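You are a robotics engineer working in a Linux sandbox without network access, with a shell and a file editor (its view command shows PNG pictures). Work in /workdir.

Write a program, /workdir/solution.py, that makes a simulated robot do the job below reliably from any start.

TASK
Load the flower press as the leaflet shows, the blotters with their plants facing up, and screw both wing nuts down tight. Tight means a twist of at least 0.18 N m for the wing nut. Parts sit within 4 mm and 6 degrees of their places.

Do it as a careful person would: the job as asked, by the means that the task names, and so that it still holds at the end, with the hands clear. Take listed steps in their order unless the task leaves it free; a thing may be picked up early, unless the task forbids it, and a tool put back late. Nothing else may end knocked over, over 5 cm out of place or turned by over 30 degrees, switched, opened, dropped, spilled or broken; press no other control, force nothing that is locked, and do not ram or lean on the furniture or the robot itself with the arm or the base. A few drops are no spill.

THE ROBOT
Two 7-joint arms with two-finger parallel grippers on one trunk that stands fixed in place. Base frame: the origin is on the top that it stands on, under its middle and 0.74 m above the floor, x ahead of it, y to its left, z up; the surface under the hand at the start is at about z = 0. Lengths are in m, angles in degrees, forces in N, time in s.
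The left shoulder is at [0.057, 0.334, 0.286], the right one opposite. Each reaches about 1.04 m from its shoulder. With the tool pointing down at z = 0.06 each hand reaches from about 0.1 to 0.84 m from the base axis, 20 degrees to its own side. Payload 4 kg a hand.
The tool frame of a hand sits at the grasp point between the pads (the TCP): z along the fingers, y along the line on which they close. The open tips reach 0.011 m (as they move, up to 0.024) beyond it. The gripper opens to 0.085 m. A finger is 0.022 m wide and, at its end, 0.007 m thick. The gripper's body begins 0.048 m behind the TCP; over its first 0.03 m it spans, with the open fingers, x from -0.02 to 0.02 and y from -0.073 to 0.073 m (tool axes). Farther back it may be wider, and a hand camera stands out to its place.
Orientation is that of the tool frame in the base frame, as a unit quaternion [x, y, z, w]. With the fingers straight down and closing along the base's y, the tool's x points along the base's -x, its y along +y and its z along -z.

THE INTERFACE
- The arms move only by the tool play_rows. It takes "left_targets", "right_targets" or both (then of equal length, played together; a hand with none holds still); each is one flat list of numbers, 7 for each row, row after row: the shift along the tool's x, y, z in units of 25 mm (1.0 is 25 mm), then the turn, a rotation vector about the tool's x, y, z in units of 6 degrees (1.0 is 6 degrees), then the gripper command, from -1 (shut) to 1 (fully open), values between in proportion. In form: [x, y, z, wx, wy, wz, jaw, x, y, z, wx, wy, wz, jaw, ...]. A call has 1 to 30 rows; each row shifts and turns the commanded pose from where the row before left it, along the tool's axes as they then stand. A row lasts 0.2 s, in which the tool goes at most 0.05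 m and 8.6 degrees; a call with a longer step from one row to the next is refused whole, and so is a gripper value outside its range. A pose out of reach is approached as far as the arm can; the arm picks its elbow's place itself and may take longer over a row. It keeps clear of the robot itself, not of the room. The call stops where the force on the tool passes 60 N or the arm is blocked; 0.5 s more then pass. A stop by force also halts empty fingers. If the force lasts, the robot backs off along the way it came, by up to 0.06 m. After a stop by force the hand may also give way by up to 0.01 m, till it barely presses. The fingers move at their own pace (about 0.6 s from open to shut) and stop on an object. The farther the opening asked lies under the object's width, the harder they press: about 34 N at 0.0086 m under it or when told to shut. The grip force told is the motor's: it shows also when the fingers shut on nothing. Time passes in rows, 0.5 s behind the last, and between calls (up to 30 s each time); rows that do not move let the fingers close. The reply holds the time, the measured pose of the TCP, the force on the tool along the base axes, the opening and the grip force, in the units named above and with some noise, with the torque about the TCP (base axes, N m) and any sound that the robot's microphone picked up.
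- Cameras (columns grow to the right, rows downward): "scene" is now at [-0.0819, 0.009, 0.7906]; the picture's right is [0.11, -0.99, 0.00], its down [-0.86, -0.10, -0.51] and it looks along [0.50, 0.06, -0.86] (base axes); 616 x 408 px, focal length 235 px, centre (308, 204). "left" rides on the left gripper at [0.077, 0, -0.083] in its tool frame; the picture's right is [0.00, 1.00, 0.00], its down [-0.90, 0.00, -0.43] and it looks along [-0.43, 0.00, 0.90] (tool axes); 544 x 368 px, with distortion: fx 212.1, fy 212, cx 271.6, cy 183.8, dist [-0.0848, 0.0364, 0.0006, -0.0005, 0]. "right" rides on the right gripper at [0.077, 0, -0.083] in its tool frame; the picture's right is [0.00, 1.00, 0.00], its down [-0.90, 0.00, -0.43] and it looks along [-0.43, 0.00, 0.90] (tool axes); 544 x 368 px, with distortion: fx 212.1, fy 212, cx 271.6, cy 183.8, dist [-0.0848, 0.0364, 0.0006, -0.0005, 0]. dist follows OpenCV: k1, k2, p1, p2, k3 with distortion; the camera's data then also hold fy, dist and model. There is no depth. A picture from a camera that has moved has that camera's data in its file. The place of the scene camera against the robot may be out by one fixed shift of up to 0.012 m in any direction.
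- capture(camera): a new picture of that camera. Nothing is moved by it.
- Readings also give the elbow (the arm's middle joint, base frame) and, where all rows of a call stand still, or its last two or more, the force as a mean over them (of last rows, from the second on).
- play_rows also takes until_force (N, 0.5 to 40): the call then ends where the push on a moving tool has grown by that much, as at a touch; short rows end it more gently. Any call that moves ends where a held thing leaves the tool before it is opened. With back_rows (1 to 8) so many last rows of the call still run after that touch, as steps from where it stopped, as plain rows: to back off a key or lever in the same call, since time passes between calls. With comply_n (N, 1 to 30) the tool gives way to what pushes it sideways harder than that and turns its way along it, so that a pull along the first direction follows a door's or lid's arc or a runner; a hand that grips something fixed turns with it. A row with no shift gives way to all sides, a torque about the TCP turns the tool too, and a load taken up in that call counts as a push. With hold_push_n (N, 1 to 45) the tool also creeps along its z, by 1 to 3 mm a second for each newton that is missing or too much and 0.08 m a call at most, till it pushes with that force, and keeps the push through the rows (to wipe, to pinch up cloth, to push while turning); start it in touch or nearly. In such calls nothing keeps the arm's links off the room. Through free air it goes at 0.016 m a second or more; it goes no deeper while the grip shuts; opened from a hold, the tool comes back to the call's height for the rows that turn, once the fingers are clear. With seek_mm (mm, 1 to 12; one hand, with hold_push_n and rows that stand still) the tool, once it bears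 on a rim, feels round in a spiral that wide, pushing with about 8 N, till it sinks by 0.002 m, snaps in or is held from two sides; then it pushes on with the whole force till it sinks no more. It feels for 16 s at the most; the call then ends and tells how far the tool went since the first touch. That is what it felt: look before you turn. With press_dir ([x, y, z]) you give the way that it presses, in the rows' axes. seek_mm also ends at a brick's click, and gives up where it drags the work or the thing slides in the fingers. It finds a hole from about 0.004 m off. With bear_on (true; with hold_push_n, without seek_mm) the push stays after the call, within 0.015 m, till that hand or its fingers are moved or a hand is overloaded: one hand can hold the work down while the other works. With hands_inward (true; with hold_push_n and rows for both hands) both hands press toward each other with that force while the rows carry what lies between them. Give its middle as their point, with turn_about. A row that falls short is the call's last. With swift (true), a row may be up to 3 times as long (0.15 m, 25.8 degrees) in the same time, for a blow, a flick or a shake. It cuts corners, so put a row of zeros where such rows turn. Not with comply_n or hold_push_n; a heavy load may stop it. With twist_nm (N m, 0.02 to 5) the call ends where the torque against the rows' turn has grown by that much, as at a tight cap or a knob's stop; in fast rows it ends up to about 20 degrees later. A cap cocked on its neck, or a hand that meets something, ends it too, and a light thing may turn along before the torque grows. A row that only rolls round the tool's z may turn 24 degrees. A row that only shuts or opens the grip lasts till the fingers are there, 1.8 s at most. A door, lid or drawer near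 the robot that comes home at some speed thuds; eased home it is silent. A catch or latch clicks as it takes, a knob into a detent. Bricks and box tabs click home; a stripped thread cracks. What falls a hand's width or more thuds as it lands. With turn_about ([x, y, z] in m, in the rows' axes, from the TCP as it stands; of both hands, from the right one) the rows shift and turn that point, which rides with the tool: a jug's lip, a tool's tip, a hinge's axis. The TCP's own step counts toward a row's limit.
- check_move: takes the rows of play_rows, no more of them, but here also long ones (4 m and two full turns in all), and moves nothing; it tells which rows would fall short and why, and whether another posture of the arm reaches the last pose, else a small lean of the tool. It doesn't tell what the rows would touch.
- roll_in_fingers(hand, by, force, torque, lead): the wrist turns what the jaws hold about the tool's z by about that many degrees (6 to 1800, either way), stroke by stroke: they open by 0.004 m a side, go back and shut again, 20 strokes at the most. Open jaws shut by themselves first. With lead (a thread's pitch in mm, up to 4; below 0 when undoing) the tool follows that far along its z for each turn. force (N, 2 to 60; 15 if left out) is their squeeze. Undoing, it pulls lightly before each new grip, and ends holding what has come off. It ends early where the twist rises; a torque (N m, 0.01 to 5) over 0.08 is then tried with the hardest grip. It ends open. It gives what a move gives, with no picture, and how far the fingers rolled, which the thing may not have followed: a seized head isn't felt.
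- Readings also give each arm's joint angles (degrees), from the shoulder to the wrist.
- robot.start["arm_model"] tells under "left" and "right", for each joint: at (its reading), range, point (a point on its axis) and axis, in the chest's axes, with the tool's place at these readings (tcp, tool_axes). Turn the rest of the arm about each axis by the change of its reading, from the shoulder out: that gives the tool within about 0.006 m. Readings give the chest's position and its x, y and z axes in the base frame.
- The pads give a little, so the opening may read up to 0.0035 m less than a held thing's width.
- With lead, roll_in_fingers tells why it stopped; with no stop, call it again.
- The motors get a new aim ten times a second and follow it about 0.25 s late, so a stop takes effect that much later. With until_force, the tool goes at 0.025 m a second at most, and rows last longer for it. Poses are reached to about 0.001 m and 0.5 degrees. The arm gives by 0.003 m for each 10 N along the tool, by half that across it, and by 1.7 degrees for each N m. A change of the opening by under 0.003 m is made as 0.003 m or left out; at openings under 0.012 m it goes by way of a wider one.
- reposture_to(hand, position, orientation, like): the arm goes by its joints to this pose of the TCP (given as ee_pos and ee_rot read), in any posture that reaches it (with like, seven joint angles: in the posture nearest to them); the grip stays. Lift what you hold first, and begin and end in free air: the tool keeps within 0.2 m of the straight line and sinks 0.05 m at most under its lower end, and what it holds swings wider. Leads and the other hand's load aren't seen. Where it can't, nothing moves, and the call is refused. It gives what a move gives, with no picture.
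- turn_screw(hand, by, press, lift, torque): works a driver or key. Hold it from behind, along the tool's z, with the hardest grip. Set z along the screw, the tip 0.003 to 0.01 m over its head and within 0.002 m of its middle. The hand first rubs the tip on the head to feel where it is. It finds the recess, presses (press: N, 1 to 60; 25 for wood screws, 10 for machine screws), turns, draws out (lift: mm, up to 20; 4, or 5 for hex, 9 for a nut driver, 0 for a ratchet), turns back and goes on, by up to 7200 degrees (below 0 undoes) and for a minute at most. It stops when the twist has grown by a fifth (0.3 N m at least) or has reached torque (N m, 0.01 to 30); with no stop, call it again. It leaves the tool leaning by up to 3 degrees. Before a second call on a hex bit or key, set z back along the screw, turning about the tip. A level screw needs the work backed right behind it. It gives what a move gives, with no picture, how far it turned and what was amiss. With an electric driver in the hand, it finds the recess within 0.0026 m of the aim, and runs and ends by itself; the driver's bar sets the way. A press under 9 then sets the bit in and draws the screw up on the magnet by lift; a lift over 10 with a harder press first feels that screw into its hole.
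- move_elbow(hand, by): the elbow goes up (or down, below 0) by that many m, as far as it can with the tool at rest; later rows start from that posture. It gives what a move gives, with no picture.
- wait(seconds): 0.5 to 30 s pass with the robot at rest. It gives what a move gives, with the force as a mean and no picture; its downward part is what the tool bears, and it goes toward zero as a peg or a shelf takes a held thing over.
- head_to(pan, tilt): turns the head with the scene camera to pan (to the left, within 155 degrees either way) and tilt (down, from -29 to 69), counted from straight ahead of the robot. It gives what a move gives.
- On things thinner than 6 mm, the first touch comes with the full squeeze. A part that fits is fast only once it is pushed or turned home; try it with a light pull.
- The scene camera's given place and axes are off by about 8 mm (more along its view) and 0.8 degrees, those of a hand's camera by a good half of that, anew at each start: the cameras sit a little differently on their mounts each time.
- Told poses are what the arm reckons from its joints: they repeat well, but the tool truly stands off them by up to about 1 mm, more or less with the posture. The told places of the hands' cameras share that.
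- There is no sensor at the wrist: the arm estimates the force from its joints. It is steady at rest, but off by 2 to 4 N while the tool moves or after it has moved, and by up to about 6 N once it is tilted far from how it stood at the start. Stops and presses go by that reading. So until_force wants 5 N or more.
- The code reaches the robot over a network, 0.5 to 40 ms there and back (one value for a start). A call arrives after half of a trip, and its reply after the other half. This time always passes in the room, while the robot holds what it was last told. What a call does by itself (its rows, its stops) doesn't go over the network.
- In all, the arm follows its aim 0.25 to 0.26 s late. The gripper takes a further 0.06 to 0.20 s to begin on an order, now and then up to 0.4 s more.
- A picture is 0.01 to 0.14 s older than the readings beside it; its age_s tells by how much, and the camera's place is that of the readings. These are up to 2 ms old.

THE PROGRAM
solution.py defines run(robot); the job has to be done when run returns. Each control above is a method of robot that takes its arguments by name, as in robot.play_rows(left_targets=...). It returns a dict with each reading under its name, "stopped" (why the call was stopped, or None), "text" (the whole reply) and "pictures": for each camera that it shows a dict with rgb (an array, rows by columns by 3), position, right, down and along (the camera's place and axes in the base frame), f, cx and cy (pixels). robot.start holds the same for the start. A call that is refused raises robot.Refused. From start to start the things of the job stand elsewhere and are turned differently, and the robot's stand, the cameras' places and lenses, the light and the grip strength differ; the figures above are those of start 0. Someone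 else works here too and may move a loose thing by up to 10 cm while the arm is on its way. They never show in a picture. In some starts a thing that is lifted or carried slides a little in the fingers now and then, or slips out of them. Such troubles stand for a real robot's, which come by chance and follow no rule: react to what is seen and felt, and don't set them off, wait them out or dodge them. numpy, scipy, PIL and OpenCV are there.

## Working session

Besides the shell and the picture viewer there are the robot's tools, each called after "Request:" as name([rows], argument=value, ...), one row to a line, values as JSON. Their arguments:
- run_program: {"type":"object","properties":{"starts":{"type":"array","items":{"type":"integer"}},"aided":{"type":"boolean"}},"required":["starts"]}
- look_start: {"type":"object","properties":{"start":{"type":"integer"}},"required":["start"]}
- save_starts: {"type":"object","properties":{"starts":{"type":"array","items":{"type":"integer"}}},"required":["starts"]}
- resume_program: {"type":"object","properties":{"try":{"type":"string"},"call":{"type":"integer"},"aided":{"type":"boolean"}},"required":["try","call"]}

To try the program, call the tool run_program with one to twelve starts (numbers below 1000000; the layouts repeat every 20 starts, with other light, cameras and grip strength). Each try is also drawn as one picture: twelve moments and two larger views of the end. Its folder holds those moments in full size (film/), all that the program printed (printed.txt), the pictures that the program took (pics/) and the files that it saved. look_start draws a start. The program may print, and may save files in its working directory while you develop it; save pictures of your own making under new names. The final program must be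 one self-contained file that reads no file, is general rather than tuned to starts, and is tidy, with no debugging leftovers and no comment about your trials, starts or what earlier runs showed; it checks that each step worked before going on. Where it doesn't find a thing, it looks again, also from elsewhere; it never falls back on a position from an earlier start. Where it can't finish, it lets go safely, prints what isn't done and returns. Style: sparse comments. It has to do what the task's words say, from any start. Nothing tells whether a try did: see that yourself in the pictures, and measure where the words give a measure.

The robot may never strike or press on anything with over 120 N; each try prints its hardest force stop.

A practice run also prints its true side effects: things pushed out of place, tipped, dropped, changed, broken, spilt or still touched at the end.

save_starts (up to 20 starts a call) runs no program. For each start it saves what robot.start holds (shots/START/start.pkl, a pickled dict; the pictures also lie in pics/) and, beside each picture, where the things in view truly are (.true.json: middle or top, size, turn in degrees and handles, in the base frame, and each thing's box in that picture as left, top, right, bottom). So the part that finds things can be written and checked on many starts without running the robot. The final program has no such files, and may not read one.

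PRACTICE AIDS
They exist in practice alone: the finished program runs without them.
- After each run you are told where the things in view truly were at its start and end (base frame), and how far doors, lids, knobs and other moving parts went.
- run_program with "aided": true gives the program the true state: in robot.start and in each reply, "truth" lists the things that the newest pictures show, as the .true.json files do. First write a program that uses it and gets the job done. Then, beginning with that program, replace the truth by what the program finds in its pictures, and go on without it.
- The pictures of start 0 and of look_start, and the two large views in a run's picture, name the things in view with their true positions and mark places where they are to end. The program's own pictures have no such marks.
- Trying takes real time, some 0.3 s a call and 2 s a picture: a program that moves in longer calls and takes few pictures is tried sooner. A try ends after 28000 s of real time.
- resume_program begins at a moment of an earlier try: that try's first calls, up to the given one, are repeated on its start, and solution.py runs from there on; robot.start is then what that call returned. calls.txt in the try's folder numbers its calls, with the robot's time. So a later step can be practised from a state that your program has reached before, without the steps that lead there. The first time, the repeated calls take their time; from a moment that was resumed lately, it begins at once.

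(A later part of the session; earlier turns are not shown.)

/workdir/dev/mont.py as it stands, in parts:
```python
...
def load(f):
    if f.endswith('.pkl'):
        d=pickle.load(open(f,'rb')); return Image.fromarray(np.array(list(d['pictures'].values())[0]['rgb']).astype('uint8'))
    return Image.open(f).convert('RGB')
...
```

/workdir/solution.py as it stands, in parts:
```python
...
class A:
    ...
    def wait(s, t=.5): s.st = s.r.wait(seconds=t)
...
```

View /workdir/dev/a.png

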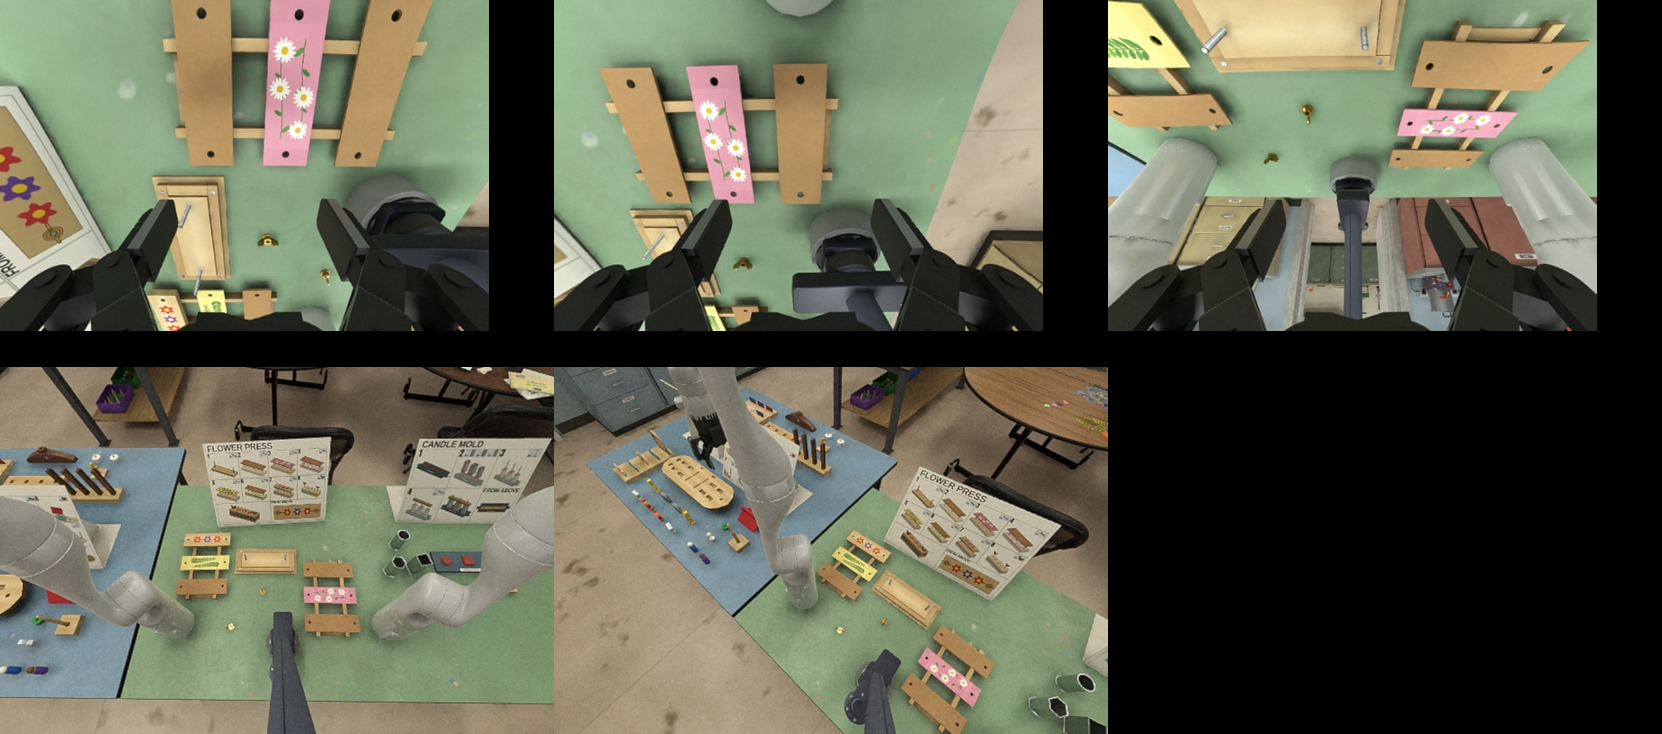

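```bash
cd /workdir; cat > dev/col.py <<'E'
import pickle,json,numpy as np,cv2
def proj(p,X):
    R=np.array([p['right'],p['down'],p['along']]).T
    K=np.array([[p['f'],0,p['cx']],[0,p.get('fy',p['f']),p['cy']],[0,0,1]])
    return cv2.projectPoints((np.array(X,float).reshape(-1,3)-p['position'])@R,np.zeros(3),np.zeros(3),K,p.get('dist',np.zeros(5)))[0][:,0]
pts={'corrugated card':{'card':[(x,y) for x in(-.05,0,.05) for y in(-.01,.01)]},'daisy blotter':{'pink':[(x,y) for x in(-.07,.07) for y in(-.015,.015)]},'fern blotter':{'yel':[(x,y) for x in(-.07,.07) for y in(-.015,.015)]},
'press top board':{'top':[(x,y) for x in(-.065,.065) for y in(-.015,.015)],'red':[(x,0) for x in(-.028,-.046,.028,.046)],'vio':[(.009,0),(-.009,0)]},'press bottom board':{'base':[(x,0) for x in(-.03,0,.03)],'rail':[(x,y) for x in(-.03,.03) for y in(-.034,.034)]},'wing nut':{'nut':[(x,y) for x in(-.004,.004) for y in(-.004,.004)]}}
S={};leaf=[]
for s in range(20):
  d=pickle.load(open(f'shots/{s}/start.pkl','rb'))
  for c,p in d['pictures'].items():
    im=p['rgb'].astype('f4')+8; L=np.log(im); F=np.dstack([L[...,0]-L[...,1],L[...,2]-L[...,1],L[...,1]])
    g=(F[...,0]<-.04)&(F[...,1]<-.06)&(im[...,1]>70); m=np.median(F[g],0); S.setdefault(('table',c=='scene'),[]).append(m); F=F-m
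    for t in json.load(open(f'shots/{s}/pics/000_{c}.true.json'))['things']:
      a=np.radians(t['yaw']); ca,sa=np.cos(a),np.sin(a)
      if t['name']=='flower press leaflet' and c=='scene':
        u,v=np.meshgrid(np.linspace(-.21,.21,210),np.linspace(1,0,140)); y=-.0965*(1-v)
        X=np.stack([t['centre'][0]+u*ca-y*sa,t['centre'][1]+u*sa+y*ca,v*.265],-1); mp=proj(p,X).reshape(140,210,2).astype('f4'); leaf.append(cv2.remap(p['rgb'],mp,None,1))
        S.setdefault(('leaflet',True),[]).append(np.median(cv2.remap(F,mp,None,1)[100:].reshape(-1,3),0))
      for k,P in pts.get(t['name'],{}).items():
        z={'base':.017,'rail':.016,'nut':.007}.get(k,t['foot_top_z'][1])
        uv=proj(p,[(t['centre'][0]+x*ca-y*sa,t['centre'][1]+x*sa+y*ca,z) for x,y in P]).round().astype(int)
        uv=uv[(uv>=0).all(1)&(uv[:,0]<im.shape[1])&(uv[:,1]<(im.shape[0] if c=='scene' else 230))]
        if len(uv)==len(P): S.setdefault((k,c=='scene'),[]).append(np.median(F[uv[:,1],uv[:,0]],0))
for k in sorted(S):
    A=np.array(S[k]); print(k,len(A),*[np.percentile(A[:,i],[0,15,50,85,100]).round(2) for i in range(3)])
cv2.imwrite('dev/a.png',np.vstack([np.hstack(leaf[i:i+5]) for i in range(0,20,5)])[...,::-1])
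ims=[cv2.resize(pickle.load(open(f'shots/{s}/start.pkl','rb'))['pictures'][c]['rgb'][:260],None,fx=.42,fy=.42,interpolation=cv2.INTER_AREA) for s in range(20) for c in('left','right')]
cv2.imwrite('dev/b.png',np.vstack([np.hstack(ims[i:i+5]) for i in range(0,40,5)])[...,::-1])
E
python3 dev/col.py
```

```text
('base', False) 32 [0.1  0.14 0.24 0.27 0.28] [-0.06 -0.05 -0.04  0.01  0.06] [0.19 0.21 0.24 0.29 0.34]
('base', True) 19 [0.16 0.24 0.27 0.28 0.33] [-0.12 -0.07 -0.04 -0.03  0.01] [0.03 0.17 0.25 0.31 0.33]
('card', False) 42 [0.32 0.37 0.38 0.39 0.4 ] [-0.16 -0.16 -0.15 -0.15 -0.12] [-0.15 -0.1  -0.06 -0.02  0.02]
('card', True) 60 [0.12 0.37 0.38 0.39 0.41] [-0.17 -0.16 -0.15 -0.14  0.16] [-0.31 -0.16 -0.08 -0.02  0.03]
('leaflet', True) 20 [0.17 0.18 0.19 0.21 0.25] [-0.01  0.03  0.06  0.08  0.12] [-0.22 -0.17 -0.1  -0.04  0.04]
('nut', False) 46 [0.01 0.13 0.25 0.3  0.38] [-0.75 -0.52 -0.29 -0.18 -0.02] [-0.87 -0.51 -0.23 -0.07  0.08]
('nut', True) 37 [-0.02  0.    0.05  0.23  0.39] [-0.62 -0.27 -0.05 -0.    0.17] [-0.68 -0.34 -0.11 -0.    0.04]
('pink', False) 11 [0.24 0.29 0.42 0.47 0.51] [0.28 0.29 0.3  0.31 0.32] [-0.05  0.03  0.07  0.08  0.11]
('pink', True) 20 [0.19 0.28 0.44 0.51 0.53] [0.11 0.18 0.28 0.31 0.31] [-0.08 -0.03  0.    0.08  0.1 ]
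('rail', False) 29 [0.25 0.29 0.33 0.33 0.34] [-0.16 -0.13 -0.12 -0.1  -0.07] [-0.25 -0.02  0.03  0.07  0.13]
('rail', True) 19 [0.13 0.2  0.32 0.33 0.34] [-0.15 -0.13 -0.11 -0.08 -0.04] [-0.18 -0.04  0.05  0.1   0.13]
('red', False) 18 [0.21 0.33 0.64 0.84 1.1 ] [-0.29 -0.18 -0.05  0.04  0.06] [-0.69 -0.52 -0.21  0.15  0.24]
('red', True) 20 [0.18 0.25 0.35 0.45 0.71] [-0.45 -0.13 -0.07 -0.05  0.05] [-0.33  0.04  0.11  0.22  0.29]
('table', False) 40 [-0.19 -0.17 -0.14 -0.11 -0.07] [-0.3  -0.27 -0.24 -0.21 -0.18] [4.8  5.02 5.14 5.3  5.35]
('table', True) 20 [-0.19 -0.16 -0.13 -0.11 -0.05] [-0.28 -0.27 -0.25 -0.22 -0.2 ] [4.85 5.   5.08 5.22 5.27]
('top', False) 17 [0.13 0.19 0.28 0.29 0.3 ] [-0.12 -0.09 -0.07 -0.05 -0.03] [-0.11  0.13  0.18  0.23  0.28]
('top', True) 20 [0.06 0.14 0.24 0.29 0.31] [-0.1  -0.08 -0.06 -0.01  0.09] [-0.26  0.03  0.12  0.26  0.28]
('vio', False) 19 [0.23 0.33 0.4  0.48 0.53] [-0.18  0.11  0.31  0.55  0.69] [-0.52 -0.43 -0.16  0.05  0.24]
('vio', True) 20 [0.18 0.21 0.32 0.4  0.45] [-0.06 -0.04  0.08  0.17  0.23] [-0.3  -0.12  0.08  0.26  0.3 ]
('yel', False) 12 [0.1  0.12 0.15 0.21 0.21] [-0.26 -0.24 -0.16 -0.07 -0.02] [0.07 0.24 0.31 0.36 0.37]
('yel', True) 20 [0.02 0.11 0.16 0.21 0.22] [-0.25 -0.23 -0.16 -0.06  0.17] [-0.07  0.11  0.33  0.43  0.46]
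```

View /workdir/dev/a.png

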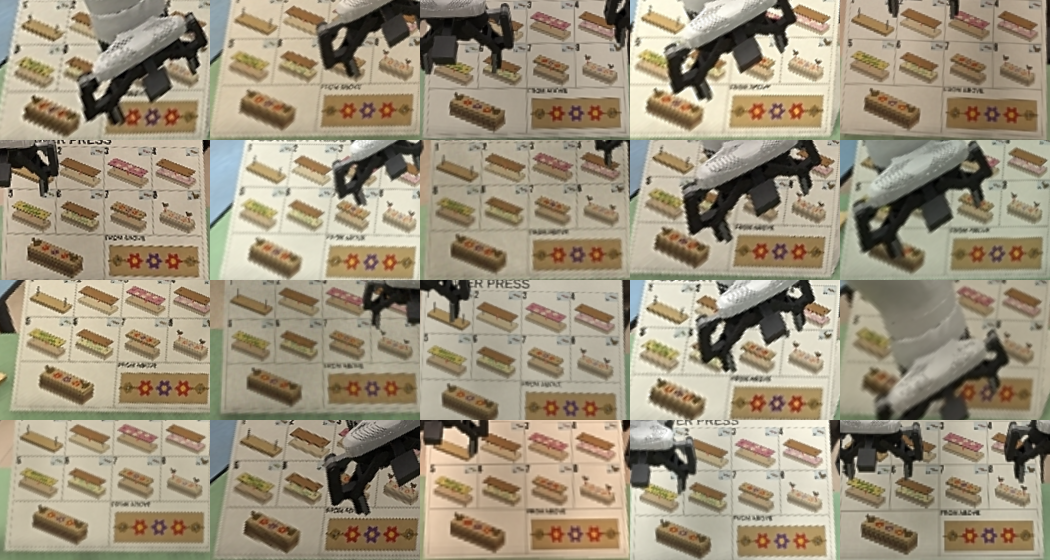

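View /workdir/dev/b.png

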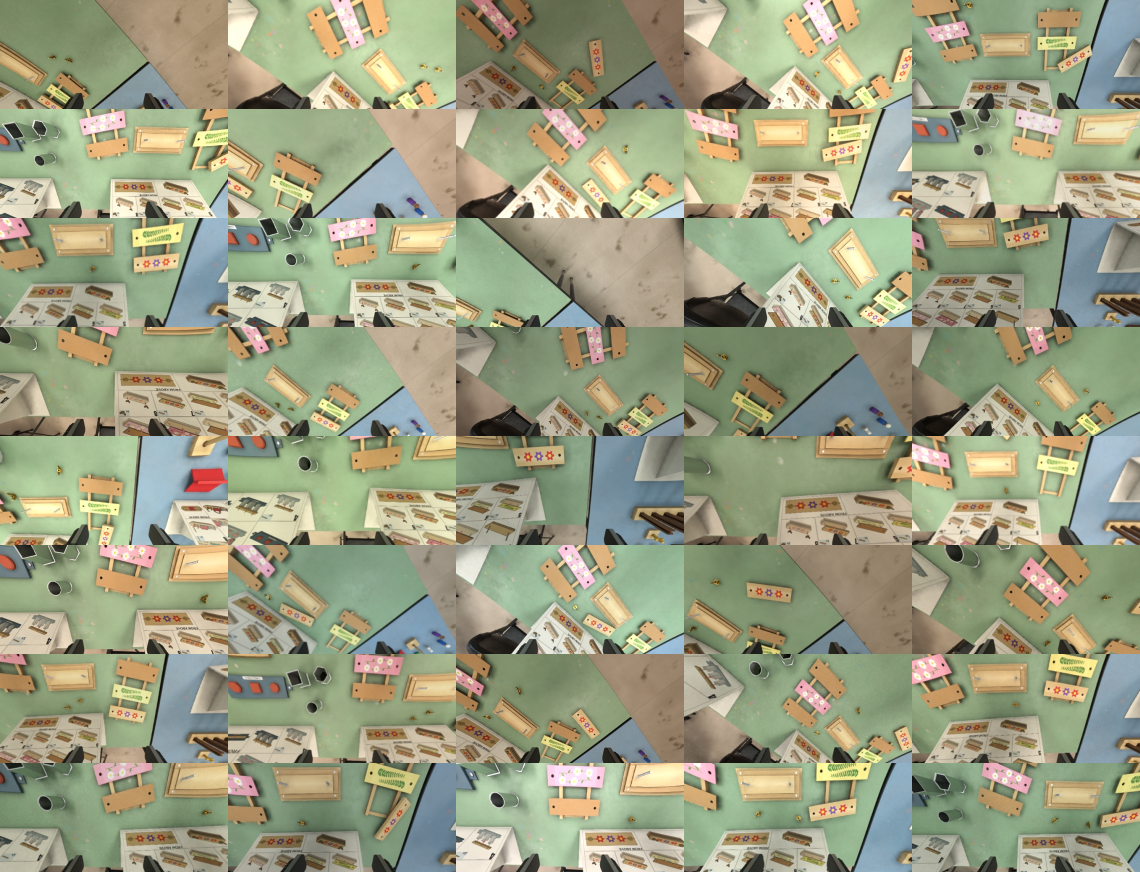

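```bash
cd /workdir; cat > dev/p1.py <<'E'
"""Load the flower press (card, daisy, card, fern, card, top board) and tighten both wing nuts.

Poses are 4x4 matrices in the base frame, lengths are in m and angles in degrees.
A sheet's frame lies on its upper face, a nut's on its foot, the press's on the table.
"""
from dataclasses import dataclass
from itertools import product

import cv2
import numpy as np
from scipy.optimize import least_squares, minimize
from scipy.spatial.transform import Rotation

LAYERS = ('card', 'daisy blotter', 'card', 'fern blotter', 'card', 'top board')
THICKNESS = {'card': 0.004, 'daisy blotter': 0.003, 'fern blotter': 0.003, 'top board': 0.012}
SHEET_HALF = (0.085, 0.027)
HOLE_RADIUS = 0.0043
FRAME_HALF = (0.111, 0.0475)
FRAME_TOP = 0.017
BOLT_X = 0.070
BOLT_TOP = 0.059
LEAFLET = (0.21, 0.0965, 0.265)  # half width, half depth and height of the folded card
HUB_WIDTH = 0.012
WING_SPAN = 0.033
PITCH = 0.001
OPEN = 0.085
CAMERA = np.array([0.077, 0.0, -0.083])
WRIST = 0.3095


class Setback(Exception):
    """A step did not work; it may be tried again."""


# ---------------------------------------------------------------- geometry

def shift(x=0.0, y=0.0, z=0.0):
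    pose = np.eye(4)
    pose[:3, 3] = x, y, z
    return pose


def turn(x=0.0, y=0.0, z=0.0):
    pose = np.eye(4)
    pose[:3, :3] = cv2.Rodrigues(np.radians([x, y, z]))[0]
    return pose


def nudge(six):
    """A small motion: three shifts in mm and a rotation vector."""
    return shift(*np.asarray(six[:3]) / 1000) @ turn(*six[3:6])


def rotation_of(pose):
    return Rotation.from_matrix(pose[:3, :3]).as_rotvec(degrees=True)


def inverse(pose):
    return np.linalg.inv(pose)


def place(pose):
    return pose[:3, 3].copy()


def apply(pose, points):
    return np.asarray(points, float) @ pose[:3, :3].T + pose[:3, 3]


def bearing(vector):
    return np.degrees(np.arctan2(vector[1], vector[0]))


def tilt_of(pose):
    return np.degrees(np.arccos(np.clip(pose[2, 2], -1, 1)))


def wrap(angle, period=360):
    return (angle + period / 2) % period - period / 2


def apart(a, b):
    return np.hypot(*(a[:2, 3] - b[:2, 3]))


def ramp(values, zero, one):
    return np.clip((values - zero) / (one - zero), 0, 1)


def pointing_down(position, yaw, lean=0.0):
    """A tool pose with the camera's side towards yaw; a positive lean raises the camera."""
    return shift(*position) @ turn(z=yaw) @ turn(x=180) @ turn(y=lean)


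def swing_and_yaw(tool):
    """Split a tool's orientation into its swing off the vertical and its yaw."""
    axis = np.cross([0, 0, -1], tool[:3, 2])
    sine = np.linalg.norm(axis)
    swing = axis / max(sine, 1e-9) * np.degrees(np.arctan2(sine, -tool[2, 2]))
    return swing, bearing((turn(*-swing) @ tool)[:, 0])


def tip_reach(gap):
    """How far the fingertips stand beyond the TCP; they swing on 57 mm links."""
    return np.sqrt(0.0571 ** 2 - (gap / 2 - 0.0059) ** 2) - 0.0328


def fingertips(gap):
    return np.array([(x, side * (gap / 2 + y), tip_reach(gap))
                     for x in (-0.011, 0, 0.011) for side in (-1, 1) for y in (0.001, 0.007)])


def hand_outline(gap):
    """Points on the outside of the gripper, its camera and the wrist."""
    tip, knuckle = tip_reach(gap), 0.062 + 0.13 * gap
    corners = [(0.011, gap / 2 + 0.007, tip), (0.014, gap / 2 + 0.022, tip - 0.04),
               (0.02, knuckle, -0.048), (0.02, knuckle, -0.08)]
    corners += [(x, y, z) for z in (-0.1, -0.15, -0.2, -0.25, -0.31)
                for x, y in ((0.045, 0.019), (0.019, 0.045))]
    points = [(a * x, b * y, z) for x, y, z in corners for a in (-1, 1) for b in (-1, 1)]
    points += [(x, b * y, z) for b in (-1, 1) for x, y, z in
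               ((0.06, 0.025, -0.08), (0.098, 0.025, -0.07), (0.11, 0.025, -0.1), (0.09, 0.05, -0.16))]
    return np.array(points)


E
cat > dev/p3.py <<'E'
# ---------------------------------------------------------------- arms

class Room:
    """The tall things that hands and loads keep away from."""

    def __init__(self):
        self.posts = [(0.0, 0.0, 0.055, 0.17), (-0.07, 0.0, 0.06, 0.8)]  # x, y, radius, height
        self.leaflet = None

    def clearance(self, points):
        x, y, z = np.reshape(points, (-1, 3)).T
        gaps = [np.maximum(np.hypot(x - px, y - py) - radius, z - height).min()
                for px, py, radius, height in self.posts]
        if self.leaflet is not None:
            width, depth, height = LEAFLET
            u, v, z = np.abs(apply(inverse(self.leaflet), np.reshape(points, (-1, 3)))).T
            face = ((v - depth) * height + z * depth) / np.hypot(depth, height)
            gaps.append(np.max([u - width, face, z - height], axis=0).min())
        return min(gaps)


class Arm:
    TRAVEL_HEIGHT = 0.11
    PARK_HEIGHT = 0.33

    def __init__(self, robot, side, room):
        self.robot, self.side, self.room = robot, side, room
        self.outward = 1 if side == 'left' else -1
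        self.state = robot.start
        joints = np.array(robot.start['arm_model'][side]['point']) + robot.start['chest position']
        self.shoulder = np.array([*joints[0][:2], joints[1][2]])
        room.posts.append((*self.shoulder[:2], 0.05, 0.4))
        self.aim = self.pose
        self.opening = OPEN
        self.load = np.empty((0, 3))
        self.mount = np.eye(4)
        self.table_colour = None
        self.parked = False

    def read(self, name):
        return self.state[f'{self.side}_{name}']

    @property
    def pose(self):
        pose = shift(*self.read('ee_pos'))
        pose[:3, :3] = Rotation.from_quat(self.read('ee_rot')).as_matrix()
        return pose

    @property
    def gap(self):
        return self.read('finger_gap')

    def reach_margin(self, tool):
        stretch = np.linalg.norm(apply(tool, (0, 0, -WRIST)) - self.shoulder)
        return min(stretch - 0.238, 0.728 - stretch)

    def azimuth(self, tool):
        return bearing(apply(tool, (0, 0, -WRIST)) - self.shoulder)

    def roll(self, tool):
        """The tool's yaw counted from the middle of the wrist's range."""
        return wrap(swing_and_yaw(tool)[1] - self.azimuth(tool))

    def clearance(self, tools, gap):
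        outline = np.vstack([hand_outline(gap), self.load])
        return self.room.clearance([apply(tool, outline) for tool in tools])

    def strain(self, tools, gap):
        """How awkward these poses are for this arm; infinite where it cannot take them."""
        margin = min(map(self.reach_margin, tools))
        roll = max(abs(self.roll(tool)) for tool in tools)
        if margin < 0 or roll > 160:
            return np.inf
        clearance = self.clearance(tools, gap)
        if clearance < 0.002:
            return np.inf
        return 2 * ramp(margin, 0.025, 0) + 4 * ramp(clearance, 0.02, 0) + (roll / 120) ** 4

    def rows(self, poses):
        rows, last = [], self.aim
        for pose in poses:
            step = inverse(last) @ pose
            rows += [*place(step) / 0.025, *rotation_of(step) / 6, self.opening / OPEN * 2 - 1]
            last = pose
        return {f'{self.side}_targets': [float(value) for value in rows]}

    def play(self, poses, **limits):
        """Follow the poses, one a row. False where the arm stopped or fell short."""
        self.parked = False
        for first in range(0, len(poses), 30):
            part = poses[first:first + 30]
            self.state = self.robot.play_rows(**self.rows(part), **limits)
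            self.aim = part[-1]
            miss = inverse(self.aim) @ self.pose
            short = np.linalg.norm(place(miss)) > 0.003 or np.linalg.norm(rotation_of(miss)) > 1.5
            if self.state['stopped'] or (short and 'out of reach' in self.state['text']):
                self.aim = self.pose
                return False
        return True

    def line(self, goal, step=0.025, degrees=7.0, **limits):
        start, way = self.aim, place(goal) - place(self.aim)
        rotation = rotation_of(inverse(start) @ goal)
        count = int(max(np.linalg.norm(way) / step, np.linalg.norm(rotation) / degrees)) + 1
        return self.play([shift(*way * part) @ start @ turn(*rotation * part)
                          for part in np.arange(1, count + 1) / count], **limits)

    def rise(self, height, step=0.02):
        return self.line(shift(z=height) @ self.aim, step)

    def rest(self):
        self.state = self.robot.wait(seconds=0.5)

    def settle(self, goal, within=0.0004):
        """Go to a nearby pose in free air and trim away what the servos leave."""
        if not self.line(goal, 0.015):
            raise Setback('the arm does not get to its place')
        for _ in range(4):
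            self.rest()
            miss = inverse(self.pose) @ goal
            offset, rotation = place(miss), rotation_of(miss)
            if np.linalg.norm(offset * (1, 1, 0.5)) < within and np.abs(rotation * (0.5, 0.5, 1)).max() < 0.25:
                break
            self.play([goal @ shift(*0.7 * offset) @ turn(*0.5 * rotation)])
            self.aim = goal

    def grip(self, opening):
        self.opening = opening
        self.play([self.aim])
        for _ in range(3):
            before = self.gap
            self.play([self.aim])
            if abs(self.gap - before) < 0.0007:
                break

    def sweep(self, start, goal, bulge):
        """Poses on an arc round the shoulder, with the wrist turning through its own range."""
        ends = []
        for tool in (start, goal):
            out = place(tool) - self.shoulder
            swing, _ = swing_and_yaw(tool)
            ends.append(np.r_[np.hypot(*out[:2]), bearing(out), tool[2, 3],
                              self.azimuth(tool) + self.roll(tool), swing])
        wound = -self.outward * self.read('joint angles')[6]
        ends[0][3] += 360 * round((wound - self.roll(start)) / 360)
        change = ends[1] - ends[0]
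        arc = np.radians(change[1]) * (max(ends[0][0], ends[1][0]) + abs(bulge))
        length = np.linalg.norm([abs(change[0]) + 3 * abs(bulge), arc, change[2]])
        count = int(max(length / 0.03, np.linalg.norm(change[3:]) / 7)) + 1
        poses = []
        for part in np.arange(1, count + 1) / count:
            radius, azimuth, z, yaw, *swing = ends[0] + part * change
            out = apply(turn(z=azimuth), (radius + bulge * np.sin(np.pi * part), 0, 0))
            poses.append(shift(*(self.shoulder + out)[:2], z) @ turn(*swing) @ pointing_down((0, 0, 0), yaw))
        return poses

    def route(self, goal):
        def column(tool, height):
            count = int(np.ceil(max(height - tool[2, 3], 0) / 0.025))
            return [shift(z=dz) @ tool for dz in np.linspace(0, height - tool[2, 3], count + 1)]

        floor = self.TRAVEL_HEIGHT if self.room.leaflet is not None else self.PARK_HEIGHT
        best, best_room = None, -np.inf
        enough = min(0.025, self.clearance([self.aim, goal], self.gap) - 0.002)
        for height, bulge in product((floor, 0.2, self.PARK_HEIGHT), (0, -0.06, 0.06, -0.14)):
            up, down = column(self.aim, max(height, floor)), column(goal, max(height, floor))
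            poses = up[1:] + self.sweep(up[-1], down[-1], bulge) + down[-2::-1]
            room = min(self.clearance(poses, self.gap), enough)
            room += min(min(map(self.reach_margin, poses)) + 0.002, 0)
            if room > best_room:
                best, best_room = poses, room
            if room >= enough:
                break
        return best

    def can_reach(self, *goals):
        poses = self.route(goals[0])
        poses = poses[::-(len(poses) // 24 + 1)][::-1] + list(goals[1:])
        return 'fall short' not in self.robot.check_move(**self.rows(poses))['text']

    def raise_elbow(self):
        self.state = self.robot.move_elbow(hand=self.side, by=0.3)

    def travel(self, goal):
        if not self.play(self.route(goal)):
            if self.state['stopped']:
                raise Setback('the move was stopped')
            self.raise_elbow()
            if not self.play(self.route(goal)):
                raise Setback('the arm does not get there')
        if np.linalg.norm(place(self.pose) - place(goal)) > 0.002:
            self.aim = self.pose
            self.line(goal)

    def overlook(self, azimuth, radius):
        """A pose above everything on the table."""
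        out = self.shoulder + apply(turn(z=azimuth), (radius, 0, 0))
        return pointing_down((*out[:2], self.PARK_HEIGHT), azimuth)

    def park(self):
        if not self.parked:
            azimuth = self.azimuth(self.aim)
            radius = np.clip(np.hypot(*(place(self.aim) - self.shoulder)[:2]), 0.2, 0.6)
            self.travel(self.overlook(azimuth, radius) @ turn(z=-np.clip(self.roll(self.aim), -150, 150)))
            self.travel(self.overlook(85 * self.outward, 0.36))
            self.raise_elbow()
            self.parked = True

    def look(self):
        self.rest()
        picture = self.robot.capture(camera=self.side)['pictures'][self.side]
        view = View(picture, self.mount, self.table_colour, self.pose, self.gap)
        self.table_colour = view.table_colour
        return view


E
cat > dev/collect.py <<'E'
import pickle
class View:
    def __init__(s, picture, mount, tc, tool, gap): s.d = dict(picture=picture, tool=tool, gap=gap); s.table_colour = None
def run(robot):
    room = Room(); arms = [Arm(robot, s, room) for s in ('left', 'right')]; out = []
    for a in arms: a.park()
    T = {}
    for pan, tilt in (robot.start['head pan, tilt'], (0, 62), (40, 58)):
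        robot.head_to(pan=pan, tilt=tilt); r = robot.capture(camera='scene'); out.append(('scene', None, dict(picture=r['pictures']['scene'], tool=None, gap=None)))
        for t in r['truth'] + robot.start['truth']: T[t['name'], tuple(t['centre'])] = t
    tp = lambda t: shift(*t['centre'][:2]) @ turn(z=t['yaw'])
    get = lambda n: [t for t in T.values() if n in t['name']]
    room.leaflet = tp(get('flower press leaflet')[0])
    press = tp(get('bottom board')[0]) if get('bottom board') else shift(.28, .46) @ turn(z=-90)
    def shot(a, tag, cands):
        cands = sorted(cands, key=lambda c: a.strain([c], OPEN))
        if not np.isfinite(a.strain(cands[:1], OPEN)) or not a.can_reach(cands[0]): print('skip', a.side, tag); return
        try: a.travel(cands[0])
        except Setback as e: print(a.side, tag, e, a.state['text']); return
        a.rest(); r = robot.capture(camera=a.side); out.append((tag, a.side, dict(picture=r['pictures'][a.side], tool=a.pose, gap=a.gap, truth=r['truth'])))
        print(a.side, tag, round(a.roll(a.pose)), a.read('joint angles'), a.read('elbow')[2])
    for a in arms:
        az = bearing(place(press) - a.shoulder)
        for roll, lean, z in ((-120, 0, .13), (-60, 0, .13), (0, 25, .13), (0, -20, .15), (60, 0, .13), (120, 0, .13)):
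            shot(a, 'cal', [pointing_down((*press[:2, 3], z), az + roll, lean) @ shift(-.02 + 0 * lean)])
        y = bearing(press[:, 0])
        shot(a, 'press', [pointing_down((*press[:2, 3], .1), y + f) for f in (0, 180)])
        for t in get('wing nut') + get('top board') + get('blotter') + get('card')[:1]:
            if min(arms, key=lambda b: abs(np.hypot(*(t['centre'] - b.shoulder)[:2]) - .42)) is not a: continue
            if 'nut' in t['name']: shot(a, t['name'], [pointing_down((*t['centre'][:2], .085), t['yaw'] + f) @ shift(-x) for f in (0, 180) for x in (.07, .03, 0)])
            else: shot(a, t['name'], [pointing_down((*t['centre'][:2], .115), t['yaw'] + f, l) for l in (0, 20, -20) for f in (0, 180)])
        a.park()
    pickle.dump((list(T.values()), out), open('data.pkl', 'wb'))
E
cat dev/p1.py dev/p3.py dev/collect.py > solution.py
```

```text
(no output)
```

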